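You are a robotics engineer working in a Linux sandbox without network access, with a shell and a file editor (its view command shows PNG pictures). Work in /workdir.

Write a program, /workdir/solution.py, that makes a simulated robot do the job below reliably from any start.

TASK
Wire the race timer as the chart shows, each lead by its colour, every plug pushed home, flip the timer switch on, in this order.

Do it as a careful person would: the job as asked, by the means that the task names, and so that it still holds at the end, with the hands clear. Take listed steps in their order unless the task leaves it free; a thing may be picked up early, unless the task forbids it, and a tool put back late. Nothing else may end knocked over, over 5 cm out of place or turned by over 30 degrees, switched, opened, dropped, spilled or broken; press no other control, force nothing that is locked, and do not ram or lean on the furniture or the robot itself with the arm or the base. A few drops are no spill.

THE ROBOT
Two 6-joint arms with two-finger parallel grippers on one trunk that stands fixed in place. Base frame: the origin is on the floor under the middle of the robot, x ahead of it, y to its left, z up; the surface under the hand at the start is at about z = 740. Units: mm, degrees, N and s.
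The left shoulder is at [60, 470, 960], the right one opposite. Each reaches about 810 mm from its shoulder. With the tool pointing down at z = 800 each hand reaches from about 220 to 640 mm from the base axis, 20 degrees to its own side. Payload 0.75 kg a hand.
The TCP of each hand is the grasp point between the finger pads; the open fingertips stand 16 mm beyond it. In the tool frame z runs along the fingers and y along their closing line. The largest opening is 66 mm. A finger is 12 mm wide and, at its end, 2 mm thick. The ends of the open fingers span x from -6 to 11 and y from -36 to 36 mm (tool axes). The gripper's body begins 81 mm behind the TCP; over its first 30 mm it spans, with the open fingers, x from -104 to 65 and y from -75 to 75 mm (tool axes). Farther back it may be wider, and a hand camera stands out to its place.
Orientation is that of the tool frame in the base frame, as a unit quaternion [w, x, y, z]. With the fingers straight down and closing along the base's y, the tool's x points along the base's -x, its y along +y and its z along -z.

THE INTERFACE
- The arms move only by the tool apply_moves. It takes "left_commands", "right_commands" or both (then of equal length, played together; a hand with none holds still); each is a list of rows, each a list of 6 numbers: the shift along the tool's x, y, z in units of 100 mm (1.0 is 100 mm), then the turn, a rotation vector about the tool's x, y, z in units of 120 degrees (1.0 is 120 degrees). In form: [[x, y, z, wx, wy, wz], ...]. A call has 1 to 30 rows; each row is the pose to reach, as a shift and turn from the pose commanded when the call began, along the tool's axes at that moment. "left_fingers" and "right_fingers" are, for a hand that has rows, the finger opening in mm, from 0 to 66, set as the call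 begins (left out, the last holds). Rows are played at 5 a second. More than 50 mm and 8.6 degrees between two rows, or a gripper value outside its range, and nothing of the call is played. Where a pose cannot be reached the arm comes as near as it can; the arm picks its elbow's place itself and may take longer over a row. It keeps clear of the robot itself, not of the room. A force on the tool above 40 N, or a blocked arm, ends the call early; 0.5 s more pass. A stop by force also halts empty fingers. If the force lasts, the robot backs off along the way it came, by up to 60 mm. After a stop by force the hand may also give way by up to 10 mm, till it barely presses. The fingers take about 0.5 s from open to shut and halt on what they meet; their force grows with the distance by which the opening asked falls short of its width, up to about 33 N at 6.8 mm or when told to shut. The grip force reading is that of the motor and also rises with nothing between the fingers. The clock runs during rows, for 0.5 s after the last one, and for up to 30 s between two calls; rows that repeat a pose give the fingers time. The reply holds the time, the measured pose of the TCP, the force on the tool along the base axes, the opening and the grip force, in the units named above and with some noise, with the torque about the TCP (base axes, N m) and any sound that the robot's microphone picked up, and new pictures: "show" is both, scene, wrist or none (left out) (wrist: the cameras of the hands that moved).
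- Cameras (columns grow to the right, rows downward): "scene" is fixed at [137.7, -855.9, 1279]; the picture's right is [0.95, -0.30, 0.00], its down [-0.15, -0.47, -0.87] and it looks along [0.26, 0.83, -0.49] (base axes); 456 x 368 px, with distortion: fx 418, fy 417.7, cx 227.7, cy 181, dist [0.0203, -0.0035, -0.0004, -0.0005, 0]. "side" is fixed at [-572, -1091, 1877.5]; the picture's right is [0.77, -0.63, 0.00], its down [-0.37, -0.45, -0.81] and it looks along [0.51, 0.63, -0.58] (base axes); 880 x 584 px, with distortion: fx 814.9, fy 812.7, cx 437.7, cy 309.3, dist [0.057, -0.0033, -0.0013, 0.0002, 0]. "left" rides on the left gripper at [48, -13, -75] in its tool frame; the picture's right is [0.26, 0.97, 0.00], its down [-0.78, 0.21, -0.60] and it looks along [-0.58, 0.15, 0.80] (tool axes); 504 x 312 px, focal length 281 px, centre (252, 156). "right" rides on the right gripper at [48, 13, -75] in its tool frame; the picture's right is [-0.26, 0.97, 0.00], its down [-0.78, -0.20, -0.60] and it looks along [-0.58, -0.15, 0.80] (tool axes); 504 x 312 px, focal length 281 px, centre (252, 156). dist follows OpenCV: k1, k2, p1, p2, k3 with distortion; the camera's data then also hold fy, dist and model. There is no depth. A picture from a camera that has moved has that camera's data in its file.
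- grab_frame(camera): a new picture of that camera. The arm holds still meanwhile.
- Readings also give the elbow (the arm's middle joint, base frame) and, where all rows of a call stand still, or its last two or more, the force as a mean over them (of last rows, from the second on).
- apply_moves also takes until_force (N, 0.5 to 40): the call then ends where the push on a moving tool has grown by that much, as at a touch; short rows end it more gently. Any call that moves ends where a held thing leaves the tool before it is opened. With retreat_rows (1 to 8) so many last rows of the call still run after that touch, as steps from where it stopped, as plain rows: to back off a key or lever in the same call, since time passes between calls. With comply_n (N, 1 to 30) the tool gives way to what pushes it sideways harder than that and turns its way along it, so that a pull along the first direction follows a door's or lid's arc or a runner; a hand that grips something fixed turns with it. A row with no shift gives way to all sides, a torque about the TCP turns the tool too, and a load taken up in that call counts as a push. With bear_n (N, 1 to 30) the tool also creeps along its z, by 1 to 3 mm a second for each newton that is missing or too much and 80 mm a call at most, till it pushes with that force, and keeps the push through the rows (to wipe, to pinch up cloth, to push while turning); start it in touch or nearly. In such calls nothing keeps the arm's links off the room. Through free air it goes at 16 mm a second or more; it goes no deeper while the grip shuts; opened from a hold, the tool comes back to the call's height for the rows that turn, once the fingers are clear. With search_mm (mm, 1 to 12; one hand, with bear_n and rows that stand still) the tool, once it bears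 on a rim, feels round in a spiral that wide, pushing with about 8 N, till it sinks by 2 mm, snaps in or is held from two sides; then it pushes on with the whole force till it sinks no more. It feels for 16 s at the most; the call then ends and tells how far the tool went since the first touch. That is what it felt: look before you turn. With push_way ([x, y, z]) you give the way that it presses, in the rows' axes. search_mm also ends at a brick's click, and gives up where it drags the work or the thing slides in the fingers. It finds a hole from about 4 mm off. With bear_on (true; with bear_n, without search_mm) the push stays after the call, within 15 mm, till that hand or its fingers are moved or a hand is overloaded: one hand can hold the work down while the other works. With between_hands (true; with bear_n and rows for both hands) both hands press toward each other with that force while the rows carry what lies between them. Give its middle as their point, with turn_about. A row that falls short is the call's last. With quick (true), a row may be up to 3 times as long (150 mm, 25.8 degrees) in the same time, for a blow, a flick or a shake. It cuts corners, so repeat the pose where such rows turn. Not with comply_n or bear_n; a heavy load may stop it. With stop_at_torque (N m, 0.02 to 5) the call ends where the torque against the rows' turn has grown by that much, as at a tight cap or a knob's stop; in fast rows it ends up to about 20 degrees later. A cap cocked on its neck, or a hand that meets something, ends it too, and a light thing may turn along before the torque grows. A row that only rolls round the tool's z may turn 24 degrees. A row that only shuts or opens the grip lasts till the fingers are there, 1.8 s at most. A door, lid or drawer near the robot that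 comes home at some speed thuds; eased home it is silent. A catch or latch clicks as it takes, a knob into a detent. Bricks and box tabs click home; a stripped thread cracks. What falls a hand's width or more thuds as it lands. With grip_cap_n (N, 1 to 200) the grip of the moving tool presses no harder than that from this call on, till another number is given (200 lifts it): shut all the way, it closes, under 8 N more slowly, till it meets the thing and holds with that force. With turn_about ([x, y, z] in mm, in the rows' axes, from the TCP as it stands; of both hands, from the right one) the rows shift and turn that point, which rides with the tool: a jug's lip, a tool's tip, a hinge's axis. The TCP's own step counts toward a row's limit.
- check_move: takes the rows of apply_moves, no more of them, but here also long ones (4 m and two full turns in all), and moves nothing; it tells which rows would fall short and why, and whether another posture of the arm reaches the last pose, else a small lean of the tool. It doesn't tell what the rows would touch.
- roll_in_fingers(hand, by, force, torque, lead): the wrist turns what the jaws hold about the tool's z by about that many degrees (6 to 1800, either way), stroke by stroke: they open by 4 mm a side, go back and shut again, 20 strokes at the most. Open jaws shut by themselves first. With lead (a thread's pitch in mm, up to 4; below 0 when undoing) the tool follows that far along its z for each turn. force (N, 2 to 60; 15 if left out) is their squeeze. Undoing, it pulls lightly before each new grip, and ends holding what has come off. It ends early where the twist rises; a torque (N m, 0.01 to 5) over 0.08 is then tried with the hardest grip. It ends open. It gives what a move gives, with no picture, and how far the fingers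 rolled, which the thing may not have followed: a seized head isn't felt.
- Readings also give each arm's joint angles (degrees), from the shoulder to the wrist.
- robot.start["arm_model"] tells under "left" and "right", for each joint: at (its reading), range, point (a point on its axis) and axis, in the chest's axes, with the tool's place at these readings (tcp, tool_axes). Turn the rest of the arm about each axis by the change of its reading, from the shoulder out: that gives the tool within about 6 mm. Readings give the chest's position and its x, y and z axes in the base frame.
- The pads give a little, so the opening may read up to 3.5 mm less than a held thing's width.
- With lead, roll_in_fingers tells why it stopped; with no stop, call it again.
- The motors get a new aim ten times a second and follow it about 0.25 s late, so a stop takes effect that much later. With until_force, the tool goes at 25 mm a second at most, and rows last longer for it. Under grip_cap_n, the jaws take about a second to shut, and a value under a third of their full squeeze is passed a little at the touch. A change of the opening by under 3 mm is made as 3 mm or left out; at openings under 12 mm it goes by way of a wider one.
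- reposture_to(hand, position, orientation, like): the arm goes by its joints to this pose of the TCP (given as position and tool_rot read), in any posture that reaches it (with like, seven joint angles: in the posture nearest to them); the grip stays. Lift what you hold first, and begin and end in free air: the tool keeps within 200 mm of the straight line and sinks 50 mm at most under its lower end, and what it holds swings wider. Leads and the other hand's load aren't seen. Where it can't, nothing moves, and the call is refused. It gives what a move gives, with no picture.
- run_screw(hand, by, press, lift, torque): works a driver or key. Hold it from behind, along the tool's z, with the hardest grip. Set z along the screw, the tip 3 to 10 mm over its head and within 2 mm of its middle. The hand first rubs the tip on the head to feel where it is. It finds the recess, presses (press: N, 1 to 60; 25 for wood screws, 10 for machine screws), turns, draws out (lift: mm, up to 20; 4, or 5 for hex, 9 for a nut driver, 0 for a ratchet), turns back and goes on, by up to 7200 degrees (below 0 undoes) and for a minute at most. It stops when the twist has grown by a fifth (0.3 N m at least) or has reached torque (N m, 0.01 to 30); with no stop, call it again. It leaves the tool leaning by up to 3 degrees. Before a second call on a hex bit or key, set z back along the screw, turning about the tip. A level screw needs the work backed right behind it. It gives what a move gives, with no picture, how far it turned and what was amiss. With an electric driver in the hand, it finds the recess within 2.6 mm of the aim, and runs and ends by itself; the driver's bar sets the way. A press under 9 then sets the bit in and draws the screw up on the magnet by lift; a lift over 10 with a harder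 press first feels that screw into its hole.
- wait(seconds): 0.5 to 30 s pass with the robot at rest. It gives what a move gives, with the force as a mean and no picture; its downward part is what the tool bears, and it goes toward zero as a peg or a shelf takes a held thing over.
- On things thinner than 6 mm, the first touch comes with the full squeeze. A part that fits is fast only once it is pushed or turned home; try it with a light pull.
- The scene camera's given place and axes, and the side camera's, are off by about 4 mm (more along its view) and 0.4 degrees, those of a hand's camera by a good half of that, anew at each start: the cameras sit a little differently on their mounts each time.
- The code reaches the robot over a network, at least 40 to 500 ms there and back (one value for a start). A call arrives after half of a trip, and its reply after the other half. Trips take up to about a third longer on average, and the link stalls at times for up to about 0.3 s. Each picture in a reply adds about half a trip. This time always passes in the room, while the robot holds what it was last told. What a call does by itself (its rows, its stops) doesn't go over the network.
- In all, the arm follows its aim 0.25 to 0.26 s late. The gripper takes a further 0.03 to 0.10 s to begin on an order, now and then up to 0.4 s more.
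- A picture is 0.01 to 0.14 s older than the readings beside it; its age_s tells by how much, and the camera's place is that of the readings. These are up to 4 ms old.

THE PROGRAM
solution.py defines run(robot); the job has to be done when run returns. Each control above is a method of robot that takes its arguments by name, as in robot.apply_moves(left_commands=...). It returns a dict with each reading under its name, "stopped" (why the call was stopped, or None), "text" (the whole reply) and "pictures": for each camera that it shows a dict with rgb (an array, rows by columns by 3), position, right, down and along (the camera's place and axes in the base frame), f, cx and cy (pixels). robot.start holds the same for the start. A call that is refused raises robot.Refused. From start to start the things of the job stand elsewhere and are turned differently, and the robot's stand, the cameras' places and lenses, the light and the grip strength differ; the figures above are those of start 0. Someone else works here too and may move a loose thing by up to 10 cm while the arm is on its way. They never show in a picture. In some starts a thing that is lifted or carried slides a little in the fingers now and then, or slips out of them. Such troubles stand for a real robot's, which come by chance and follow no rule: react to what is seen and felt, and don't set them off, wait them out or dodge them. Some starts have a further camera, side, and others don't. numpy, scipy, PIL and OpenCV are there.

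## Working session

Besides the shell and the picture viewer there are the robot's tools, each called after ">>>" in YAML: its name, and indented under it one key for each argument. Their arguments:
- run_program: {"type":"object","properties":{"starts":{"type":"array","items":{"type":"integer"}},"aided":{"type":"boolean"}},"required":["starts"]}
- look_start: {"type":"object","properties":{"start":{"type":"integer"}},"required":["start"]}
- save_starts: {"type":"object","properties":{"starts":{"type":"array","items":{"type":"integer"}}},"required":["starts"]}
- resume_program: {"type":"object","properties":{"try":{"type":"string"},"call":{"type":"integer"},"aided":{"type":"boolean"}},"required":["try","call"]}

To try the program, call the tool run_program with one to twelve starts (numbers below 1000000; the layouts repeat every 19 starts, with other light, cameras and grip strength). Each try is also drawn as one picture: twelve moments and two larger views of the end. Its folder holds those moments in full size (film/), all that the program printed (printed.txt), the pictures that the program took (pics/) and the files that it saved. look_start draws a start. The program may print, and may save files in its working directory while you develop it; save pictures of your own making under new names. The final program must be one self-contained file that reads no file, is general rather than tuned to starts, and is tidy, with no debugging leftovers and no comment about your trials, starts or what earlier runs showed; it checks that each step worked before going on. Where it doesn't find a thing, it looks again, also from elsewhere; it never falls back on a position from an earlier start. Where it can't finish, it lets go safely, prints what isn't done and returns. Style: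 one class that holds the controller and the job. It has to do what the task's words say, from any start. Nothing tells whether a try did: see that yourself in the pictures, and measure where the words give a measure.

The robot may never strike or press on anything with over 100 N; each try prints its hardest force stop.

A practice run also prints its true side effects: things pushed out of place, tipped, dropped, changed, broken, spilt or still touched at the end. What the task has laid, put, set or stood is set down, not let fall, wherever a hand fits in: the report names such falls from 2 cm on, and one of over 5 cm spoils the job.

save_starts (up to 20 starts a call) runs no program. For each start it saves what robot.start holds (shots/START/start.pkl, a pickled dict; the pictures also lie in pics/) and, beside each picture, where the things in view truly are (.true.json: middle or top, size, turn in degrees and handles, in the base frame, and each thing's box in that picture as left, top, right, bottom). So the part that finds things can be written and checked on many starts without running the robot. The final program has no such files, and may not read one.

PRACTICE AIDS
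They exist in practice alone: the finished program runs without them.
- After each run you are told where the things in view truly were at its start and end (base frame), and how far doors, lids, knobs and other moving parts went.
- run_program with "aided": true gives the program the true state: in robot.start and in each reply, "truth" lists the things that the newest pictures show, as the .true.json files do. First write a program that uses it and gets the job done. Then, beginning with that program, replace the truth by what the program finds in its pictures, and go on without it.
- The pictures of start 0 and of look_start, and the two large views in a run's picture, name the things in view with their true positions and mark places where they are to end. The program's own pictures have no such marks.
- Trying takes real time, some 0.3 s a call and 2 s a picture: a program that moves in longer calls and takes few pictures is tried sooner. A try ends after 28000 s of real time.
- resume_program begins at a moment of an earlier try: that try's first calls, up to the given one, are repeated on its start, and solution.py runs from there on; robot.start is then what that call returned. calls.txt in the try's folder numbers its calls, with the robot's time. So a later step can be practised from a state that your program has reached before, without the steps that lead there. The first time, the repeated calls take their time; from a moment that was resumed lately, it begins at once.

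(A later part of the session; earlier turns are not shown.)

```bash
cd /workdir; cat parts/a_geo.py parts/b_see.py
```

```text
"""Wire the race timer as its chart shows, then switch it on.

Everything is planned in the frame of the row of boxes: the origin lies on the table, in the
plane of the sockets; x points into the sockets, y to the robot's left and z up.
Lengths are in mm and angles in degrees. A pose is a 4 x 4 matrix.
"""
import contextlib
import itertools
import math

import cv2
import numpy as np
from scipy import ndimage
from scipy.spatial import KDTree
from scipy.spatial.transform import Rotation

HANDS = ("left", "right")
SIDE = {"left": 1.0, "right": -1.0}
TABLE_HEIGHT = 740.0

# The boxes as (colour, middle y, width), their common height, depth and edge radius.
BOXES = (("yellow", 269.3, 60.0), ("black", 174.9, 70.0), ("white", 0.0, 210.0),
         ("grey", -174.3, 89.8), ("green", -293.3, 89.0))
BOX_FOOT, BOX_HEIGHT, BOX_DEPTH, BOX_RADIUS = 1.1, 69.7, 70.0, 4.0
SOCKET_HEIGHT = 40.0
# Each socket as (y, colour of the lead that the chart draws to it).
SOCKETS = {
    "gate box": (269.4, "yellow"), "battery": (174.9, "black"), "timer power": (80.0, "black"),
    "timer gate": (40.0, "yellow"), "timer lane 1": (0.0, "red"), "timer lane 2": (-40.0, "blue"),
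    "timer screen": (-80.0, "grey"), "screen": (-174.5, "grey"),
    "finish lane 1": (-273.8, "red"), "finish lane 2": (-313.3, "blue"),
}
# The switch's knob: its x, the y at which it is on, and the height at which a fingertip passes the box's top.
SWITCH_X, SWITCH_ON, SWITCH_HEIGHT = 48.0, -62.0, 73.0
# Half width and half height of the hole that takes each lead's plug.
HOLES = {"yellow": (2.0, 2.0), "red": (2.0, 2.0), "blue": (2.0, 2.0),
         "black": (2.9, 2.9), "grey": (7.0, 2.7)}

# Outlines of the two fingers in the left hand's picture, by opening; the right is its mirror.
FINGER_OUTLINES = {
    12: ([(0, 145), (50, 101), (122, 116), (241, 86), (243, 104), (178, 312), (0, 312)],
         [(276, 96), (268, 118), (277, 312), (504, 312), (504, 200), (417, 181)]),
    30: ([(0, 88), (50, 92), (92, 101), (216, 80), (215, 102), (130, 312), (0, 312)],
         [(300, 102), (290, 125), (310, 312), (504, 312), (504, 200), (470, 194)]),
    66: ([(0, 76), (50, 74), (100, 71), (163, 67), (162, 95), (30, 312), (0, 312)],
         [(346, 113), (334, 135), (375, 312), (504, 312), (504, 192), (470, 175)]),
}


# ---------------------------------------------------------------- poses

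def turn(vector):
    """Rotation matrix (or matrices) of a rotation vector in degrees."""
    return Rotation.from_rotvec(vector, degrees=True).as_matrix()


def pose(position=(0, 0, 0), axes=np.eye(3)):
    matrix = np.zeros(np.broadcast_shapes(np.shape(position)[:-1], np.shape(axes)[:-2]) + (4, 4))
    matrix[..., :3, :3], matrix[..., :3, 3], matrix[..., 3, 3] = axes, position, 1
    return matrix


def inverse(matrix):
    return pose(-matrix[:3, :3].T @ matrix[:3, 3], matrix[:3, :3].T)


def place(matrix, points):
    return np.asarray(points, float) @ matrix[:3, :3].T + matrix[:3, 3]


def nudge(matrix, step):
    """Shift a pose by step[:3] and turn it about its own origin by step[3:], in outer axes."""
    return pose(matrix[:3, 3] + step[:3], turn(step[3:6]) @ matrix[:3, :3])


def offset(start, end):
    """The step for which nudge(start, step) is end."""
    rotation = Rotation.from_matrix(end[:3, :3] @ start[:3, :3].T)
    return np.r_[end[:3, 3] - start[:3, 3], rotation.as_rotvec(degrees=True)]


def shifted(matrix, x=0.0, y=0.0, z=0.0):
    return pose(matrix[:3, 3] + (x, y, z), matrix[:3, :3])


def about(axis, angle):
    """Rotation matrix (or matrices) about x, y or z (0, 1 or 2)."""
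    first, second = (axis + 1) % 3, (axis + 2) % 3
    matrix = np.zeros(np.shape(angle) + (3, 3))
    matrix[..., axis, axis] = 1
    matrix[..., first, first] = matrix[..., second, second] = np.cos(np.radians(angle))
    matrix[..., second, first] = np.sin(np.radians(angle))
    matrix[..., first, second] = -matrix[..., second, first]
    return matrix


def heading_pose(position, heading, pitch=0.0, roll=0.0):
    """A pose whose x points along the heading, dipping by the pitch."""
    return pose(position, about(2, heading) @ about(1, pitch) @ about(0, roll))


def tool_pose(position, heading, tilt):
    """The tool with its fingers leaning from straight down toward the heading."""
    return heading_pose(position, heading, 180.0 - tilt)


def heading_of(matrix):
    return np.degrees(np.arctan2(matrix[1, 0], matrix[0, 0]))


def unit(vector):
    return np.asarray(vector, float) / max(np.linalg.norm(vector), 1e-9)


def wrap(angle):
    return (angle + 180.0) % 360.0 - 180.0


def lever(axes, arms):
    """Steps (as columns) of a pose for one degree about each axis, at the given arms from them."""
    return np.vstack([np.radians(np.cross(axes, arms).T), np.transpose(axes)])


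# ---------------------------------------------------------------- the arm and the hand

# The joints here are: swivel, lean of the upper arm, bend of the elbow, and the wrist's roll, bend and roll.
UPPER_ARM, FOREARM, WRIST_TO_TOOL = 305.9, 300.0, 200.0
JOINT_RANGES = np.array([(-120, 120), (-60, 81), (8, 160), (-120, 120), (8, 126), (-175, 175)], float)
# The joints' stiffness in N m a degree, and how many degrees their friction lets them trail.
JOINT_STIFFNESS = np.array([1.18, 4.8, 4.9, 1.0, 2.3, 0.5])
JOINT_LAG = np.array([0.25, 0.5, 0.6, 0.4, 0.4, 0.4])
# The rear and front corner of a fingertip in the tool's x, and its place in the tool's z.
TIP_REAR, TIP_FRONT, TIP_DEPTH = 8.2, -1.5, 16.0
# What the hand must keep clear of, as (low, high): the boxes, the switch, the track and the chart.
OBSTACLES = np.array([((0, -340, -50), (70, 301, 70)), ((40, -72, 0), (56, -38, 84)),
                      ((66, -430, -50), (170, 380, 132)), ((170, -330, -50), (400, 330, 450))], float)
# The robot's own base plate, in the base frame.
BASE_PLATE = np.array([((-400, -700, 600), (186, 700, 834))], float)


def forward(shoulder, angles):
    """The tool's pose in the base frame, and a point on and the axis of each joint."""
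    swivel = about(2, angles[0])
    upper = swivel @ about(1, angles[1])
    fore = upper @ about(1, angles[2])
    rolled = fore @ about(2, angles[3])
    axes = rolled @ about(1, angles[4]) @ about(2, angles[5])
    elbow = shoulder + UPPER_ARM * upper[:, 2]
    wrist = elbow + FOREARM * fore[:, 2]
    return (pose(wrist + WRIST_TO_TOOL * axes[:, 2], axes),
            np.array([shoulder, shoulder, elbow, wrist, wrist, wrist]),
            np.array([swivel[:, 2], upper[:, 1], fore[:, 1], fore[:, 2], rolled[:, 1], axes[:, 2]]))


def backward(shoulder, tool):
    """The joint angles for tool poses in the base frame; out of reach, the arm is stretched toward them."""
    x, y, z = np.moveaxis(tool[..., :3, 3] - WRIST_TO_TOOL * tool[..., :3, 2] - shoulder, -1, 0)
    cosine = (x * x + y * y + z * z - UPPER_ARM ** 2 - FOREARM ** 2) / (2 * UPPER_ARM * FOREARM)
    bend = np.arccos(np.clip(cosine, -1, 1))
    lean = np.arctan2(np.hypot(x, y), z) - np.arctan2(FOREARM * np.sin(bend), UPPER_ARM + FOREARM * np.cos(bend))
    swivel = np.arctan2(y, x)
    wrist = about(1, -np.degrees(lean + bend)) @ about(2, -np.degrees(swivel)) @ tool[..., :3, :3]
    x, y, z = np.moveaxis(wrist[..., 2], -1, 0)
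    return np.degrees(np.stack([swivel, lean, bend, np.arctan2(y, x), np.arctan2(np.hypot(x, y), z),
                                np.arctan2(wrist[..., 2, 1], -wrist[..., 2, 0])], -1))


def joint_room(angles):
    """How far the joints stay from the ends of their ranges; the upper arm's degrees count double."""
    room = np.minimum(angles - JOINT_RANGES[:, 0], JOINT_RANGES[:, 1] - angles)
    return (room * (1, 2, 1, 1, 1, 1)).min(-1)


def joint_loads(tool, points, axes):
    """Rough torque of the arm's own weight on each joint, in N m."""
    middles = np.array([(points[1] + points[2]) / 2, (points[2] + points[4]) / 2, place(tool, (3, 0, -120))])
    weights = np.array([8.0, 8.0, 9.0]) * (np.arange(6)[:, None] <= (1, 2, 5))
    moments = weights @ middles - weights.sum(1, keepdims=True) * points
    return (moments[:, 0] * axes[:, 1] - moments[:, 1] * axes[:, 0]) / 1000.0


def lag_band(shoulder, angles):
    """The least and most that the joints' aims lead them by; the upper arm trails more when it lifts."""
    least = -JOINT_LAG
    least[1] = min(least[1], 0.19 * (3 - joint_loads(*forward(shoulder, angles))[1]))
    return least, JOINT_LAG


def hand_points(opening):
    """Points on the hand's surface, in the tool frame."""
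    sections = ((TIP_DEPTH, TIP_FRONT, TIP_REAR, 2), (0, -4.5, 11, 9), (-25, -9, 16, 14),
                (-50, -14, 20, 18), (-81, -20, 20, 25))
    points = [(x, opening / 2 + thickness, z) for z, *ends, thickness in sections for x in ends]
    points += [(x, y, -81) for x in (-20, 20) for y in (0, 55, 75)]
    points += [(65, 0, -75), (65, 28, -75), (45, 28, -70), (-104, 0, -81), (-104, 35, -81), (-60, 35, -81)]
    return np.vstack([points, np.multiply(points, (1, -1, 1))])


def hand_clearance(blocks, tool, opening):
    """The least distance from the hand to any block, for one or many poses; below zero inside one."""
    points = np.float32(tool[..., :3, :3] @ hand_points(opening).T + tool[..., :3, 3:])
    gaps = (np.maximum(low - points, points - high) for low, high in np.float32(blocks)[..., None])
    return np.min([(np.linalg.norm(np.maximum(gap, 0), axis=-2) + np.minimum(gap.max(-2), 0)).min(-1)
                   for gap in gaps], 0)


# ---------------------------------------------------------------- pictures

def ramp(values, low, high):
    return np.clip((values - low) / (high - low), 0, 1)


def make_view(picture):
    """A picture with its camera's lens and its pose as given, in the base frame."""
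    axes = Rotation.from_matrix(np.transpose([picture["right"], picture["down"], picture["along"]]))
    rgb = np.ascontiguousarray(picture["rgb"])
    return {"pose": pose(picture["position"], axes.as_matrix()), "rgb": rgb,
            "f": np.array([picture["f"], picture.get("fy", picture["f"])]),
            "centre": np.array([picture["cx"], picture["cy"]]) - 0.5, "dist": picture.get("dist"),
            "even": cv2.GaussianBlur(16 * np.sqrt(rgb.astype(np.float32) + 4), (0, 0), 0.7),
            "hidden": np.zeros(rgb.shape[:2], bool)}


def project(view, points, camera=None):
    camera = view["pose"] if camera is None else camera
    local = (np.asarray(points, float) - camera[:3, 3]) @ camera[:3, :3]
    flat = local[..., :2] / np.maximum(local[..., 2:], 1.0)
    if view["dist"] is not None:
        k1, k2, p1, p2 = view["dist"][:4]
        x, y = flat[..., 0], flat[..., 1]
        r = np.minimum(x * x + y * y, 2.0)
        gain = 1 + k1 * r + k2 * r * r
        flat = np.stack([x * gain + 2 * p1 * x * y + p2 * (r + 2 * x * x),
                         y * gain + p1 * (r + 2 * y * y) + 2 * p2 * x * y], -1)
    return flat * view["f"] + view["centre"]


def in_sight(view, pixels, border=3):
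    """Which pixels lie in the picture and are not hidden by the robot's own hand."""
    height, width = view["hidden"].shape
    column, row = np.moveaxis(np.round(np.clip(pixels, -1e4, 1e4)).astype(int), -1, 0)
    inside = (column >= border) & (column < width - border) & (row >= border) & (row < height - border)
    return inside & ~view["hidden"][np.clip(row, 0, height - 1), np.clip(column, 0, width - 1)]


def sample(image, pixels):
    """The image's values at any array of (column, row) places."""
    flat = pixels.reshape(-1, 2).astype(np.float32)
    padded = np.vstack([flat, np.zeros((512 - len(flat) % 512, 2), np.float32)]).reshape(-1, 512, 2)
    values = cv2.remap(image, padded, None, cv2.INTER_LINEAR, borderMode=cv2.BORDER_REPLICATE)
    return values.reshape((-1,) + image.shape[2:])[:len(flat)].reshape(pixels.shape[:-1] + image.shape[2:])


def finger_mask(hand, opening, shape, margin, shift=np.zeros(3)):
    """The pixels that the fingers hide from a camera that sits off its place by shift, in its own axes."""
    mask, shift = np.zeros(shape, np.uint8), shift * (SIDE[hand], 1, 1)
    openings = sorted(FINGER_OUTLINES)
    for finger in (0, 1):
        outlines = np.array([FINGER_OUTLINES[known][finger] for known in openings], float)
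        outline = np.apply_along_axis(lambda values: np.interp(opening, openings, values), 0, outlines)
        depth = np.interp(outline[:, 1:], (100, 312), (95, 50))
        outline += ((outline - (252, 156)) * shift[2] - 281 * shift[:2]) / depth
        cv2.fillPoly(mask, [np.round(outline).astype(np.int32)], 1)
    mask = cv2.dilate(mask, cv2.getStructuringElement(cv2.MORPH_ELLIPSE, (2 * margin + 1,) * 2)) > 0
    return mask if hand == "left" else mask[:, ::-1].copy()


def block_edges(low, high, radius, eye, spacing):
    """Points on the edges of a rounded block that the eye sees, their tangents and weights."""
    points, tangents, weights = [], [], []
    for along in range(3):
        first, second = (along + 1) % 3, (along + 2) % 3
        span = high[along] - low[along] - 2.4 * radius
        count = max(2, int(span / spacing))
        for side_1, side_2 in ((-1, -1), (-1, 1), (1, -1), (1, 1)):
            line = np.zeros((count, 3))
            line[:, along] = low[along] + 1.2 * radius + span * (np.arange(count) + 0.5) / count
            line[:, first] = high[first] - radius if side_1 > 0 else low[first] + radius
            line[:, second] = high[second] - radius if side_2 > 0 else low[second] + radius
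            sight = eye - line[0]
            sees_1, sees_2 = side_1 * sight[first] > radius, side_2 * sight[second] > radius
            if not (sees_1 or sees_2):
                continue
            normal = np.zeros(3)
            if sees_1 and sees_2:
                normal[[first, second]] = side_1, side_2
            else:
                sign = side_1 * side_2 * (1 if sees_1 else -1)
                normal[[first, second]] = -sign * sight[second], sign * sight[first]
            points.append(line + radius * normal / np.linalg.norm(normal))
            tangents.append(np.tile(np.eye(3)[along], (count, 1)))
            weights.append(np.full(count, 0.5 if sees_1 and sees_2 else 1.0))
    return np.vstack(points), np.vstack(tangents), np.concatenate(weights)


def behind_block(points, eye, low, high):
    rays = np.where(np.abs(points - eye) < 1e-9, 1e-9, points - eye)
    one, other = (low - eye) / rays, (high - eye) / rays
    enter, leave = np.minimum(one, other).max(-1), np.maximum(one, other).min(-1)
    return (enter < leave) & (enter < 1) & (leave > 0)


def edge_normals(view, points, tangents, camera=None):
    pixels = project(view, points, camera)
    along = project(view, points + 0.5 * tangents, camera) - pixels
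    along /= np.linalg.norm(along, axis=1, keepdims=True) + 1e-9
    return pixels, np.c_[-along[:, 1], along[:, 0]]


def find_edges(view, pixels, normals, reach):
    """The clearest edge within reach across each pixel: where it is, and its contrast."""
    steps = np.arange(-reach - 1, reach + 1.01, 0.5)
    across = pixels[:, None] + normals[:, None] * steps[:, None]
    along = np.c_[normals[:, 1], -normals[:, 0]][:, None]
    profile = sum(sample(view["even"], across + along * side) for side in (-1.5, 0, 1.5)) / 3
    slope, steps = np.linalg.norm(profile[:, 2:] - profile[:, :-2], axis=2), steps[1:-1]
    merit = np.minimum(slope, 25 + 0.2 * slope) * np.exp(-0.5 * (steps / reach) ** 2)
    merit[:, 1:-1] *= (slope[:, 1:-1] >= slope[:, 2:]) & (slope[:, 1:-1] >= slope[:, :-2])
    merit[:, [0, -1]] = 0
    rows, best = np.arange(len(pixels)), np.clip(merit.argmax(1), 1, len(steps) - 2)
    distance = steps[best] + 0.5 * peak(slope[rows, best - 1], slope[rows, best], slope[rows, best + 1])
    found = pixels + normals * distance[:, None]
    return found, slope[rows, best] * ((merit[rows, best] > 2.5) & in_sight(view, found))


def edge_maps(image, seen, faint, clear, blur):
    """How much each pixel lies on an edge, for normals that are 15 degrees apart from the row's direction on."""
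    right, down = cv2.Sobel(image, -1, 1, 0) / 8, cv2.Sobel(image, -1, 0, 1) / 8
    total, excess, mixed = [part.sum(2) / 2 for part in (right ** 2 + down ** 2, right ** 2 - down ** 2, 2 * right * down)]
    maps = []
    for angle in np.arange(12) * np.pi / 6:
        swing = excess * math.cos(angle) + mixed * math.sin(angle)
        edge = ramp(np.sqrt(abs(total + swing)) - 1.5 * np.sqrt(abs(total - swing)), faint, clear) * np.float32(seen)
        maps.append(cv2.GaussianBlur(cv2.dilate(edge, np.ones((3, 3), np.uint8)), (0, 0), blur))
    return np.array(maps)


def peak(before, top, after):
    """Place of the peak of a parabola through three neighbouring values."""
    return 0.5 * np.clip((before - after) / np.minimum(before - 2 * top + after, -1e-9), -1, 1)


def robust_fit(residuals, weights, scale, values, information):
    """Values that keep weighted residuals small, outliers aside, against a prior centred on zero."""
    for _ in range(4):
        errors = residuals(values)
        jacobian = np.transpose([(residuals(values + change) - errors) / 1e-3
                                 for change in 1e-3 * np.eye(len(values))])
        trust = weights ** 2 / (1 + (errors / scale) ** 2)
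        gained = jacobian.T @ (jacobian * trust[:, None])
        values = values - np.linalg.solve(gained + information,
                                          jacobian.T @ (trust * errors) + information @ values)
    return values, gained, residuals(values)


def fit_mount(view):
    """How far a hand's camera sits from its given place, by the open fingertips; the view is in tool axes."""
    corners = np.array([(11.2, 42.2, 0), (TIP_REAR, 35, 15.7), (TIP_REAR, 33, 15.7),
                        (TIP_FRONT, 33, 15.7), (-4.5, 33, 0)])
    lines = [corners[[first, first + 1]] * (1, side, 1) for side in (-1, 1) for first in (0, 2, 3)]
    points = np.vstack([np.linspace(*line, 12)[2:-2] for line in lines])
    tangents = np.repeat([unit(line[1] - line[0]) for line in lines], 8, axis=0)
    normals = edge_normals(view, points, tangents)[1]
    shifts = np.reshape(np.meshgrid(*[np.arange(-9.0, 9.1)] * 3), (3, -1)).T
    pixels = project(view, points - shifts[:, None])
    grey = cv2.GaussianBlur(view["even"].mean(2), (0, 0), 1.0)
    contrast = np.abs(sample(grey, pixels + 1.5 * normals) - sample(grey, pixels - 1.5 * normals))
    shift = shifts[np.minimum(contrast, 30).mean(1).argmax()]
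    for reach in (4, 2, 2):
        found, contrast = find_edges(view, project(view, points - shift), normals, reach)
        shift = robust_fit(lambda values: ((project(view, points - values) - found) * normals).sum(1),
                           np.minimum(1, contrast / 10), 0.3 * reach, shift, np.eye(3) / 9)[0]
    return shift


# ---------------------------------------------------------------- finding the boxes

def box_bounds():
    return [(np.array([0, y - width / 2, BOX_FOOT]), np.array([BOX_DEPTH, y + width / 2, BOX_HEIGHT]))
            for _, y, width in BOXES]


def socket_place(name):
    return np.array([0.0, SOCKETS[name][0], SOCKET_HEIGHT])


def box_edges(camera, spacing):
    eye, bounds, parts = camera[:3, 3], box_bounds(), []
    for index, (low, high) in enumerate(bounds):
        points, tangents, weights = block_edges(low, high, BOX_RADIUS, eye, spacing)
        seen = (points - eye) @ camera[:3, 2] > 30
        for other in bounds[:index] + bounds[index + 1:]:
            seen &= ~behind_block(points, eye, *other)
        parts.append((points[seen], tangents[seen], (weights * np.where(points[:, 2] < 5, 0.6, 1))[seen]))
    return [np.concatenate(part) for part in zip(*parts)]


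def find_hole(view, camera, name, reach):
    """The pixel of an empty socket within reach (mm) of where the camera pose puts it, or None."""
    middle, colour = socket_place(name), SOCKETS[name][1]
    sight = middle - camera[:3, 3]
    distance = np.linalg.norm(sight)
    half_width, half_height = HOLES[colour]
    if sight[0] < 0.3 * distance or distance > 330 or sight @ camera[:3, 2] < 30:
        return None
    zoom = 4
    columns, rows, slack = int((half_width + 2.5) * zoom), int((half_height + 2.5) * zoom), int(reach * zoom)
    y, z = np.meshgrid(np.arange(-columns - slack, columns + slack + 1) / zoom,
                       np.arange(-rows - slack, rows + slack + 1) / zoom)
    face = sample(view["rgb"].astype(np.float32).mean(2),
                  project(view, middle + np.stack([0 * y, y, z], -1), camera))
    y, z = y[slack:-slack, slack:-slack], z[slack:-slack, slack:-slack]
    outside = (np.maximum(abs(y) - half_width, abs(z) - half_height) if colour == "grey"
               else np.hypot(y, z) - half_width)
    light = (outside > 0) & (outside < 0.8) if name == "battery" else outside > 0
    pattern = cv2.GaussianBlur(light.astype(np.float32), (0, 0), 0.8 * zoom * distance / view["f"][0])
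    match = cv2.matchTemplate(face, pattern, cv2.TM_CCOEFF_NORMED)
    _, likeness, _, (column, row) = cv2.minMaxLoc(match)
    if likeness < 0.7 or not (0 < column < 2 * slack and 0 < row < 2 * slack):
        return None
    middle = middle + np.array([0, column + peak(*match[row, column - 1:column + 2]) - slack,
                                row + peak(*match[row - 1:row + 2, column]) - slack]) / zoom
    corners = [(0, a * half_width, b * half_height) for a in (-1, 1) for b in (-1, 1)]
    return project(view, middle, camera) if in_sight(view, project(view, middle + corners, camera)).all() else None


def face_marks(view):
    """Points on the boxes' plain lower fronts, and for each box a map of where the picture looks like that."""
    colours = colour_maps(view["rgb"])
    soft = cv2.GaussianBlur(view["even"], (0, 0), 1.0)
    busy = np.hypot(cv2.Sobel(soft, -1, 1, 0), cv2.Sobel(soft, -1, 0, 1)).max(2) / 8
    plain = 1 - ramp(cv2.dilate(busy, np.ones((3, 3), np.uint8)), 2, 6)
    colours["white"] = colours["grey"] = 1 - np.max([colours[name] for name in ("black", "yellow", "green")], 0)
    maps = np.array([(2 * plain * colours[colour] - 1) * ~view["hidden"] for colour, _, _ in BOXES])
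    marks = np.array([(0, y + side, z, index) for index, (_, y, width) in enumerate(BOXES)
                      for side in np.arange(12 - width / 2, width / 2 - 10, 12) for z in (12, 21, 30)])
    return marks[:, :3], marks[:, 3].astype(int), maps


def search_boxes(view, spread, count):
    """The likeliest steps of the camera, of up to spread degrees, that lay the boxes on the picture."""
    camera = view["pose"]
    edges = edge_maps(cv2.GaussianBlur(view["even"], (0, 0), 1.0), ~view["hidden"], 0, 12, 1.5)
    points, tangents, _ = box_edges(camera, 10)
    normals = edge_normals(view, points, tangents)[1]
    slants = np.round(np.arctan2(normals[:, 1], normals[:, 0]) / np.pi * 12).astype(int) % 12
    marks, boxes, faces = face_marks(view)
    maps = np.pad(np.vstack([edges, 0.5 * faces]), ((0, 0), (1, 1), (1, 1)))
    points, kinds = np.vstack([points, marks]), np.r_[slants, len(edges) + boxes]
    near = (np.abs(project(view, points) - view["centre"]) < view["centre"] + 50).all(1)
    local = place(inverse(camera), points[near]).astype(np.float32)
    grid = np.arange(-spread, spread + 0.1, 0.7)
    turns = np.reshape(np.meshgrid(grid, grid, np.arange(-4, 5) * spread / 6), (3, -1)).T
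    depths, scores = np.array([0.0, -1.2, 1.2, -2.4, 2.4]) * spread, []
    for depth in depths:
        turned = (local - np.float32([0, 0, depth])) @ turn(turns).astype(np.float32)
        pixels = np.round(turned[..., :2] / turned[..., 2:] * view["f"] + view["centre"]).astype(int) + 1
        scores.append(maps[kinds[near], np.clip(pixels[..., 1], 0, maps.shape[1] - 1),
                           np.clip(pixels[..., 0], 0, maps.shape[2] - 1)].sum(1))
    depths, scores, steps = depths[np.argmax(scores, 0)], np.max(scores, 0), []
    for _ in range(count):
        best = scores.argmax()
        steps.append(np.r_[camera[:3, 2] * depths[best], camera[:3, :3] @ turns[best]])
        scores[np.linalg.norm((turns - turns[best])[:, :2], axis=1) < 2.5] = -np.inf
    return steps


def fit_boxes(view, step, covariance, reaches, empty):
    """Correct the camera's pose by the boxes' edges and empty sockets.

    Gives the step from the view's pose, the information gained, how many edge points fit,
    how many were looked for, and the sockets that were found.
    """
    for reach in reaches:
        camera = nudge(view["pose"], step)
        points, tangents, weights = box_edges(camera, 4)
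        pixels, normals = edge_normals(view, points, tangents, camera)
        seen = in_sight(view, pixels)
        points, pixels, normals, weights = points[seen], pixels[seen], normals[seen], weights[seen]
        found, contrast = find_edges(view, pixels, normals, reach)
        holes = {name: find_hole(view, camera, name, 0.7 * reach + 0.5) for name in empty}
        holes = {name: pixel for name, pixel in holes.items() if pixel is not None}
        places = np.reshape([socket_place(name) for name in holes], (-1, 3))
        spots = np.reshape(list(holes.values()), (-1, 2))

        def residuals(values):
            moved = nudge(view["pose"], values)
            return np.r_[((project(view, points, moved) - found) * normals).sum(1),
                         (project(view, places, moved) - spots).ravel()]

        trust = np.r_[0.5 * weights * np.minimum(1, contrast / 10), np.full(spots.size, 4.0)]
        step, gained, errors = robust_fit(residuals, trust, 0.3 * reach, step, np.linalg.inv(covariance))
    fitting = ((np.abs(errors[:len(points)]) < 1.0) & (contrast > 0)).sum()
    return step, gained, fitting, len(points), list(holes)


def colour_maps(rgb):
    """How much each pixel looks like each colour of the job, from 0 to 1."""
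    level = np.log(cv2.GaussianBlur(rgb.astype(np.float32), (0, 0), 0.6) + 12)
    lit = level.mean(2) > np.median(level.mean(2))
    plain = lit & (np.ptp(level, axis=2) < 0.35)
    level = level - np.median(level[plain if plain.any() else lit], axis=0)
    red, green, blue = np.moveaxis(level, -1, 0)
    neutral = 1 - ramp(np.ptp(level, axis=2), 0.25, 0.45)
    return {"red": ramp(red - np.maximum(green, blue), 0.35, 0.65),
            "blue": ramp(blue - red, 0.35, 0.7) * ramp(blue - green, 0.1, 0.25),
            "green": ramp(green - np.maximum(red, blue), 0.2, 0.45),
            "yellow": ramp(green - blue, 0.45, 0.8) * ramp(red - green, -0.1, 0.05),
            "black": ramp(-level.max(2), 0.6, 0.9) * neutral,
            "white": ramp(level.min(2), -0.3, 0.15) * neutral,
            "grey": neutral * (1 - ramp(-level.max(2), 0.8, 1.1))}


def guess_boxes(views, table):
    """The pose of the boxes' frame in the base frame that fits their colours in the views best."""
    spots = {colour: np.array([(x, y + side * width, z) for side in np.linspace(-0.4, 0.4, 5)
                               for x, z in ((0, 15), (0, 45), (12, BOX_HEIGHT), (55, BOX_HEIGHT))])
             for colour, y, width in BOXES}
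    worth = {"yellow": 1.5, "black": 0.5, "white": 0.7, "grey": 0.3, "green": 2.0}
    maps = [colour_maps(view["rgb"]) for view in views]
    best = np.array([520.0, 0.0, 0.0])
    for spans, counts, blur in (((240, 320, 24), (25, 33, 9), 3.0), ((20, 20, 4), (11, 11, 9), 1.5)):
        guesses = best + np.reshape(np.meshgrid(*map(np.linspace, np.negative(spans), spans, counts)), (3, -1)).T
        axes = turn(guesses[:, 2:] * (0, 0, 1))
        origins = np.c_[guesses[:, :2], np.full(len(guesses), table)]
        scores = np.zeros(len(guesses))
        for colour, points in spots.items():
            points = np.einsum("nij,pj->npi", axes, points) + origins[:, None]
            for view, likeness in zip(views, maps):
                pixels = project(view, points)
                values = sample(cv2.GaussianBlur(likeness[colour], (0, 0), blur), pixels)
                scores += view.get("worth", 1.0) * worth[colour] * (values * in_sight(view, pixels)).mean(1)
        best = guesses[scores.argmax()]
    return heading_pose((best[0], best[1], table), best[2]), scores.max()


def find_knob(view):
    """The y of the switch's red knob, or None."""
    ys = np.arange(SWITCH_ON - 16, SWITCH_ON + 32, 0.5)
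    pixels = project(view, np.c_[np.full(len(ys), SWITCH_X - 5), ys, np.full(len(ys), BOX_HEIGHT + 7)])
    red = sample(colour_maps(view["rgb"])["red"], pixels) > 0.5
    return ys[red].mean() if in_sight(view, pixels).all() and 14 < red.sum() < 40 else None
```

```bash
cd /workdir; cat parts/c_plug.py parts/d_cord.py
```

```text
# ---------------------------------------------------------------- finding the plugs

# A plug's frame lies in the middle of its body, x toward its tip and z up.
BODY_LENGTH, BODY_HEIGHT, BODY_RADIUS, SLEEVE_LENGTH = 26.0, 13.0, 2.0, 10.0
# Width of the body and length of the pin of each lead's plugs.
PLUGS = {"yellow": (13.0, 14.0), "red": (13.0, 14.0), "blue": (13.0, 14.0),
         "black": (13.0, 10.0), "grey": (18.0, 9.0)}
# How far a plug may be from where it is expected: when spotted, under the hand, in the fingers, in a socket.
LYING_SPREADS = np.array([3.0, 3.0, 1.0, 4.0, 4.0, 8.0])
CLOSE_SPREADS = np.array([4.0, 3.5, 0.3, 3.0, 3.0, 4.0])
HELD_SPREADS = np.array([3.5, 0.5, 0.8, 0.5, 2.0, 0.5])
SEATED_SPREADS = np.array([4.0, 0.8, 0.4, 2.0, 2.0, 2.0])
# The part of the table where leads are looked for.
MAP_LOW, MAP_HIGH = np.array([-280, -596]), np.array([100, 596])


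def body_half(colour):
    return np.array([BODY_LENGTH, PLUGS[colour][0], BODY_HEIGHT]) / 2


def tip_of(colour):
    return np.array([BODY_LENGTH / 2 + PLUGS[colour][1], 0, 0])


def lying(plug):
    """The pose of a plug that lies flat on the table."""
    return heading_pose((*plug[:2, 3], BODY_HEIGHT / 2), heading_of(plug))


def hold_pose(tilt, lean=0):
    """The tool in the frame of a plug that it holds, the fingertips level with the plug's underside."""
    tool = tool_pose((0, 0, 0), 0, tilt)
    corner = (0.15 * tilt - 6.7, 0, -BODY_HEIGHT / 2) - place(tool, (TIP_REAR, 0, TIP_DEPTH))
    return heading_pose((0, 0, 10 * abs(math.sin(math.radians(lean)))), 0, 0, lean) @ shifted(tool, *corner)


def plug_at(colour, tip):
    """The pose of a plug that points into the boxes, by the place of its tip."""
    return pose(tip - tip_of(colour))


def home_pose(socket):
    return plug_at(SOCKETS[socket][1], socket_place(socket) + (PLUGS[SOCKETS[socket][1]][1], 0, 0))


def plug_edges(colour, eye):
    """Points on the edges of a plug's body and sleeve that an eye in its frame sees."""
    half = body_half(colour)
    points, tangents, weights = block_edges(-half, half, BODY_RADIUS, eye, 1.0)
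    weights = np.where(weights < 1, 0.3, 1.0)
    side = np.array([0, eye[2], -eye[1]]) / np.hypot(eye[1], eye[2])
    back = np.tile(np.linspace(1.5, SLEEVE_LENGTH - 1, 6), 2)[:, None]
    sleeve = (-half[0] - back) * (1, 0, 0) + side * (3.7 - 0.12 * back) * np.repeat([[1], [-1]], 6, 0)
    seen = ~behind_block(sleeve, eye, -half, half)
    sleeve_reach = np.array([[-half[0] - SLEEVE_LENGTH - 15, -3.9, -3.9], [-half[0] - 0.2, 3.9, 3.9]])
    clear = ~behind_block(points, eye, *sleeve_reach)
    return (np.vstack([points[clear], sleeve[seen]]),
            np.vstack([tangents[clear], np.tile((1.0, 0, 0), (seen.sum(), 1))]),
            np.r_[weights[clear], np.full(seen.sum(), 0.4)])


def search_plug(view, colour, expected, spreads):
    """The shift of a plug, in its own axes, that lays its edges best on the picture's."""
    camera = inverse(expected) @ view["pose"]
    points, tangents, weights = plug_edges(colour, camera[:3, 3])
    weights = weights * np.where(tangents[:, 0] == 1, 1, 2)
    normals = edge_normals(view, points, tangents, camera)[1]
    ranges = [0.8 * np.arange(-int(3 * spread), int(3 * spread) + 1) for spread in spreads]
    shifts = np.reshape(np.meshgrid(*ranges), (3, -1)).T
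    pixels = project(view, points + shifts[:, None], camera)
    soft = cv2.GaussianBlur(view["even"], (0, 0), 0.8)
    contrast = np.linalg.norm(sample(soft, pixels + 1.7 * normals) - sample(soft, pixels - 1.7 * normals), axis=2)
    clearness = np.where(in_sight(view, pixels), ramp(contrast, 2, 30) ** 0.5, 0.3) @ weights / weights.sum()
    return shifts[np.argmax(clearness - 0.008 * ((shifts / spreads) ** 2).sum(1))]


def fit_plug(view, colour, expected, spreads, shift=(0, 0, 0)):
    """A plug's pose by its edges, and the share of its outline that fits.

    A glossy side mirrors the table, so that the body looks narrower than it is: its width is fitted too.
    """
    def marks(values, points):
        swell = np.outer(np.clip(points[:, 1] / 5, -1, 1) * (abs(points[:, 0]) < BODY_LENGTH / 2 - 1), (0, values[6], 0))
        return place(expected @ nudge(np.eye(4), values), points + swell)

    step = np.r_[shift, np.zeros(4)]
    for reach in (4, 3, 2, 2):
        plug = expected @ nudge(np.eye(4), step)
        points, tangents, weights = plug_edges(colour, place(inverse(plug), view["pose"][:3, 3]))
        pixels, normals = edge_normals(view, marks(step, points), tangents @ plug[:3, :3].T)
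        seen = in_sight(view, pixels)
        points, pixels, normals, weights = points[seen], pixels[seen], normals[seen], weights[seen]
        found, contrast = find_edges(view, pixels, normals, reach)
        step, _, errors = robust_fit(lambda values: ((project(view, marks(values, points)) - found) * normals).sum(1),
                                     0.6 * weights * np.minimum(1, contrast / 8), 0.3 * reach,
                                     step, np.diag(np.r_[spreads, 0.4] ** -2))
    outline = weights == 1
    fitting = ((np.abs(errors) < 1.0) & (contrast > 0))[outline].sum() / max(20, outline.sum())
    return expected @ nudge(np.eye(4), step), fitting


def measure_plug(view, colour, expected, spreads):
    """Search for a plug near where it is expected, then fit it."""
    return fit_plug(view, colour, expected, spreads, search_plug(view, colour, expected, spreads[:3]))


def table_map(view, blocks):
    """The table in a view, in cells of 1 mm; blocks hide what is behind them.

    Gives the place of the first cell, which cells are seen, how much each looks like each lead,
    and the edges at the height of a plug's middle and top. Gives None if no table is seen.
    """
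    cells = np.stack(np.meshgrid(*map(np.arange, MAP_LOW, MAP_HIGH, (4, 4)), [0.0], indexing="ij"), -1)[:, :, 0]
    cells, eye = cells + (1.5, 1.5, BODY_HEIGHT / 2), view["pose"][:3, 3]
    seen = in_sight(view, project(view, cells)) & ((cells - eye) @ view["pose"][:3, 2] > 20)
    seen &= np.linalg.norm(cells - eye, axis=2) < min(2 * eye[2], 450)
    for low, high in blocks:
        seen[seen] = ~behind_block(cells[seen], eye, low - 3, high + 3)
    if seen.sum() < 50:
        return None
    window = ndimage.find_objects(np.uint8(seen))[0]
    cells, seen = cells[window], seen[window]

    def grow(image, how=cv2.INTER_LINEAR):
        return cv2.resize(np.float32(image), None, fx=4, fy=4, interpolation=how)

    picture = cv2.GaussianBlur(np.log(view["rgb"] + np.float32(12)), (0, 0), 130 / eye[2])
    levels = [cv2.remap(picture, grow(project(view, cells + (0, 0, rise))), None, cv2.INTER_LINEAR)
              for rise in (0, BODY_HEIGHT / 2 - 0.6)]
    small, bare = cv2.resize(levels[0], None, fx=0.25, fy=0.25, interpolation=cv2.INTER_AREA), seen
    for spread in (10, 6, 4, 3):
        weight = np.float32(bare + 1e-4 * seen)
        table = cv2.GaussianBlur(small * weight[..., None], (0, 0), spread)
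        table /= cv2.GaussianBlur(weight, (0, 0), spread)[..., None] + 1e-9
        bare = seen & ((small - table).min(2) > -0.06)
    red, green, blue = cv2.split(levels[0] - grow(table))
    dark = -(red + green + blue) / 3
    neutral = ramp(np.maximum(abs(blue - red), abs(red - green)), 0.3, 0.2)
    likeness = {"red": ramp(red - np.maximum(green, blue), 0.2, 0.5),
                "blue": ramp(blue - red, 0.3, 0.55),
                "yellow": ramp(green - blue, 0.25, 0.55) * ramp(red - green, -0.15, -0.05),
                "black": ramp(dark, 0.45, 0.8) * neutral,
                "grey": ramp(dark + 3 * (blue - red), 0.1, 0.3) * ramp(dark, 1.1, 0.85) * neutral}
    vivid = np.max([likeness["red"], likeness["blue"], likeness["yellow"], ramp(dark, 0.9, 1.1)], 0)
    rimmed = cv2.morphologyEx(likeness["black"], cv2.MORPH_CLOSE, cv2.getStructuringElement(cv2.MORPH_ELLIPSE, (13, 13)))
    likeness["black"] = rimmed * ramp(dark, 0.05, 0.2)
    likeness["grey"] *= 1 - cv2.dilate(vivid, np.ones((5, 5), np.uint8))
    seen = grow(seen, cv2.INTER_NEAREST)
    return {"corner": cells[0, 0, :2] - 1.5, "seen": seen,
            "likeness": {colour: values * seen for colour, values in likeness.items()},
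            "edges": np.vstack([edge_maps(level - cv2.GaussianBlur(level, (0, 0), 4), seen, 0.008, 0.04, 0.8)
                                for level in levels])}


def plug_pattern(colour):
    """Marks of a plug seen from above, as rows of x, y, weight, and the map that shows the mark.

    Maps 0 and 12 show edges along the plug at the height of its middle and top, 18 those across it, 24 its colour.
    """
    length, width = body_half(colour)[:2] - 0.6
    groups = ((0.30, 12, np.linspace(-10, 10, 6), (-width, width)),
              (0.20, 18, (-length, length), np.linspace(2.5 - width, width - 2.5, 4)),
              (0.12, 0, (-16, -19, -22), (-3.2, 3.2)), (0.12, 0, (-26, -29, -32, -35), (-2.2, 2.2)),
              (0.13, 24, (-9, -3, 3, 9), (2 - width, width - 2)), (0.13, 24, (-17, -21, -25, -29, -33), (0,)),
              (-0.12, 24, (30, 34, 38), (0,)), (-0.12, 24, (-30, -24, 19), (-11, 11)))
    return np.array([(x, y, weight / len(xs) / len(ys), kind) for weight, kind, xs, ys in groups for x in xs for y in ys])


def spot_plugs(table, colour, count):
    """The poses on the table's map that look most like a plug, each with its score."""
    likeness = table["likeness"][colour]
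    cells = 2 * np.argwhere(cv2.blur(likeness, (13, 13))[::2, ::2] > 0.45)
    maps = np.pad(np.vstack([table["edges"], likeness[None]]), ((0, 0), (40, 40), (40, 40)))
    pattern, headings, scores = plug_pattern(colour), np.arange(0, 360, 7.5), []
    for heading in headings:
        rows, columns = 40 + np.round(about(2, heading)[:2, :2] @ pattern[:, :2].T).astype(int)
        kinds = pattern[:, 3].astype(int)
        kinds = np.where(kinds < 24, kinds // 12 * 12 + (kinds - round(heading / 15)) % 12, 24)
        scores.append(maps[kinds, cells[:, :1] + rows, cells[:, 1:] + columns] @ pattern[:, 2])
    headings, scores, spots = headings[np.argmax(scores, 0)], np.max(scores, 0, initial=0), []
    while len(spots) < count and scores.max(initial=0) > 0.6:
        best = scores.argmax()
        spots.append((heading_pose(np.r_[table["corner"] + cells[best], BODY_HEIGHT / 2], headings[best]), scores[best]))
        scores[np.linalg.norm(cells - cells[best], axis=1) < 20] = 0
    return spots


def find_plugs(view, table):
    """The loose plugs in a view, the clearest first, each with its colour, pose and the crowding round it."""
    found, kept = [], []
    for colour in PLUGS:
        for plug, score in spot_plugs(table, colour, 4):
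            plug, fitting = fit_plug(view, colour, plug, LYING_SPREADS)
            found.append({"colour": colour, "pose": plug,
                          "quality": (2 * score + fitting) / 3 - 0.15 * (not wholly_seen(table, plug))})
    for plug in sorted(found, key=lambda plug: -plug["quality"]):
        if plug["quality"] > 0.6 and not any(same_plug(plug, other) for other in kept):
            unclear = (plug["colour"], "grey", "black" if plug["colour"] == "grey" else None)
            others = np.max([values for colour, values in table["likeness"].items() if colour not in unclear], 0)
            reach = PLUGS[plug["colour"]][0] / 2 + 8
            plug["crowding"] = on_map(table, others, plug["pose"], np.arange(-14, 9), np.arange(-reach, reach)).sum() / 40
            kept.append(plug)
    return kept


def on_map(table, image, plug, xs, ys):
    """A map's values on a grid that is given in a plug's frame; zero off the map."""
    grid = place(plug, np.reshape(np.meshgrid(xs, ys, [0]), (3, -1)).T)[:, :2] - table["corner"]
    return ndimage.map_coordinates(image, grid.T, order=0)


def wholly_seen(table, plug):
    return on_map(table, table["seen"], plug, (-28, 0, 22), (-6, 6)).all()


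def same_plug(one, other):
    gap = np.linalg.norm((one["pose"] - other["pose"])[:2, 3])
    return gap < (32 if one["colour"] == other["colour"] else 13)


def unmoved(one, other):
    return np.linalg.norm((one - other)[:2, 3]) < 10 and abs(wrap(heading_of(one) - heading_of(other))) < 20


# ---------------------------------------------------------------- how the cords lie

# A spot is a plug's x, y and heading. A cord is a row of points from one plug's middle to the other's.
LINKS = 14
# How far apart the plugs of a straight lead are, how far its loop reaches once it is plugged in,
# and how far out that loop hangs high enough to catch a plug that is carried past.
LENGTHS = {"yellow": 399.0, "red": 428.0, "blue": 428.0, "black": 273.0, "grey": 273.0}
LOOP_REACH = {"yellow": 165.0, "red": 165.0, "blue": 165.0, "black": 138.0, "grey": 138.0}
LOOP_ALOFT = {"yellow": 115.0, "red": 115.0, "blue": 115.0, "black": 170.0, "grey": 170.0}
# The length over which a cord's stiffness matches its friction, and a plug's friction as a length of cord.
BENDING_LENGTH, PLUG_FRICTION = 105.0, 130.0
TABLE_EDGE, TABLE_END = -276.0, 600.0


def toward(heading):
    return np.stack([np.cos(np.radians(heading)), np.sin(np.radians(heading))], -1)


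def bearing(vectors):
    return np.degrees(np.arctan2(vectors[..., 1], vectors[..., 0]))


def spot_of(plug):
    return np.r_[plug[:2, 3], heading_of(plug)]


def spot_pose(spots, height=BODY_HEIGHT / 2):
    return heading_pose(np.multiply(spots, (1, 1, 0)) + (0, 0, height), np.asarray(spots)[..., 2])


def end_spots(cords):
    """The spots of the plugs at the start and at the end of cords."""
    ends = cords[..., [0, -1], :]
    return np.concatenate([ends, bearing(ends - cords[..., [1, -2], :])[..., None]], -1)


def resample(path, count):
    """So many evenly spaced points along a path."""
    arc = np.r_[0, np.cumsum(np.linalg.norm(np.diff(path, axis=0), axis=1) + 1e-6)]
    return np.transpose([np.interp(np.linspace(0, arc[-1], count), arc, values) for values in path.T])


def lay_cord(one, other, length):
    """The smooth curve of about the cord's length that joins the rear ends of plugs at two spots."""
    share, handles = np.linspace(0, 1, 43)[:, None], np.linspace(0.2, 2.5, 47)[:, None, None] * length
    curves = ((1 - share) ** 2 * ((1 + 2 * share) * one[:2] - share * handles * toward(one[2]))
              + share ** 2 * ((3 - 2 * share) * other[:2] - (1 - share) * handles * toward(other[2])))
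    lengths = np.linalg.norm(np.diff(curves, axis=1), axis=2).sum(1)
    return resample(curves[np.argmin(abs(lengths - length) + 0.007 * abs(handles.ravel() - length))], LINKS + 1)


def drag(cord, paths, anchored):
    """The shapes that a cord takes while its first plug goes along each of many paths of spots.

    The cord is a springy chain that the table's friction holds back; its far plug may be anchored in a socket.
    """
    paths = np.array([resample(path, 24) for path in paths])
    link = np.linalg.norm(np.diff(cord, axis=0), axis=1).mean()
    friction = np.ones(LINKS + 1)
    friction[-2:] += np.array([300, 300] if anchored else [0.2, 0.8]) * PLUG_FRICTION / link
    bends = np.diff(np.eye(LINKS), axis=0)
    springs = (BENDING_LENGTH / link) ** 3 * bends.T @ bends
    farther = np.maximum.outer(np.arange(1, LINKS), np.arange(1, LINKS))
    angles = np.unwrap(np.radians(np.r_[paths[0, 0, 2] + 180, bearing(np.diff(cord[1:], axis=0))]))
    angles = np.tile(angles, (len(paths), 1))

    def shape(held):
        return np.cumsum(np.concatenate([held[:, None, :2], link * toward(np.degrees(angles))], 1), 1)

    def beyond(values):
        return np.cumsum(values[:, :0:-1], 1)[:, ::-1]

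    shapes = [shape(paths[:, 0])]
    for held in np.swapaxes(paths, 0, 1)[1:]:
        angles[:, 0] = np.radians(held[:, 2] + 180)
        for least_slip in (0.3, 0.1, 0.03):
            slips = (shape(held) - shapes[-1]) / link
            weights = friction / np.maximum(np.linalg.norm(slips, axis=2), least_slip)
            pulls = beyond(weights * (slips @ (1, 1j))) * np.exp(-1j * angles)
            hessian = (beyond(weights)[:, farther] * np.cos(angles[:, 1:, None] - angles[:, None, 1:])
                       + springs[1:, 1:] + abs(pulls.real[:, 1:, None]) * np.eye(LINKS - 1))
            torques = pulls.imag + angles @ springs
            angles[:, 1:] -= np.clip(np.linalg.solve(hessian, torques[:, 1:, None])[..., 0], -0.3, 0.3)
        shapes.append(shape(held))
    return np.swapaxes(shapes, 0, 1)


def winding(cords):
    """Through how many degrees cords bend in all."""
    return abs(wrap(np.diff(bearing(np.diff(cords, axis=-2))))).sum(-1)


def distance_from(cord, points):
    return KDTree(resample(cord, 60)).query(points)[0]


def loop_span(colour):
    return sorted(y for y, wanted in SOCKETS.values() if wanted == colour)


def loop_depth(colour, points):
    """How deep points lie within the loop that a lead makes once it is plugged in; below zero outside it."""
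    low, high = loop_span(colour)
    radius = min((high - low) / 2, 120)
    beyond = radius + np.stack([-points[..., 0] - LOOP_REACH[colour],
                                np.maximum(low - points[..., 1], points[..., 1] - high)], -1)
    return radius - np.linalg.norm(np.maximum(beyond, 0), axis=-1) - np.minimum(beyond.max(-1), 0)


def intrusion(colour, cords, others):
    """How far each point of a lead's cords, with room for the fingers round its plugs, lies in other leads' loops.

    A point beyond a loop has yet to be drawn past it, so that counts as well.
    """
    depths = [np.full(cords.shape[:-1], -99.0)]
    for other in others:
        beyond = loop_span(colour)[0] > loop_span(other)[1]
        depths.append(loop_depth(other, np.maximum(cords, (-np.inf, np.mean(loop_span(other)))) if beyond else cords))
    return np.max(depths, 0) + np.r_[32, np.zeros(LINKS - 1), 32]


def edge_room(points):
    return np.minimum(points[..., 0] - TABLE_EDGE, TABLE_END - abs(points[..., 1]))


def excess(values, allowed, scale):
    """A cost that is zero up to what is allowed, and one at a scale beyond that."""
    return np.maximum(0, (values - allowed) / scale) ** 2


def way_out(spot):
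    """Where a plug is once it is drawn back from the boxes."""
    return np.r_[min(spot[0], -85), spot[1:]]


def shifting_paths(start, far):
    """Paths of spots that take a plug to anywhere on the table, heading away from its lead's far end."""
    paths, out = [], way_out(start)
    for x, y, swing in itertools.product((-225, -205, -175, -145, -115, -85, -55), range(-560, 561, 40), (-25, 0, 25)):
        goal = np.array([x, y, wrap(bearing(np.subtract((x, y), far)) + swing)])
        between = out + (goal - out) / 3
        paths.append([start, out, between, goal])
        if abs(x - out[0]) > 40 and abs(y - out[1]) > 150:
            paths.append([start, out, np.r_[x, between[1:]], goal])
    return np.array(paths)


def plugging_paths(start, far, socket):
    """Paths of spots that take a plug into a socket: straight, or by a curve that draws the lead along."""
    home, out = spot_of(home_pose(socket)), way_out(start)
    before, side = home * (0, 1, 0) - (92, 0, 0), np.sign(home[1] - far[1])
    paths = [[start, out, out + (before - out) / 3, (out + before) / 2, before, home]]
    for x, past, heading in itertools.product((-115, -145, -175, -205), range(-80, 201, 40), (25, 50, 75)):
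        turning = np.array([x, home[1] + side * past, side * heading])
        paths.append([start, out, np.r_[x, (out + (turning - out) / 3)[1:]], turning, before, home])
    return np.array(paths)
```

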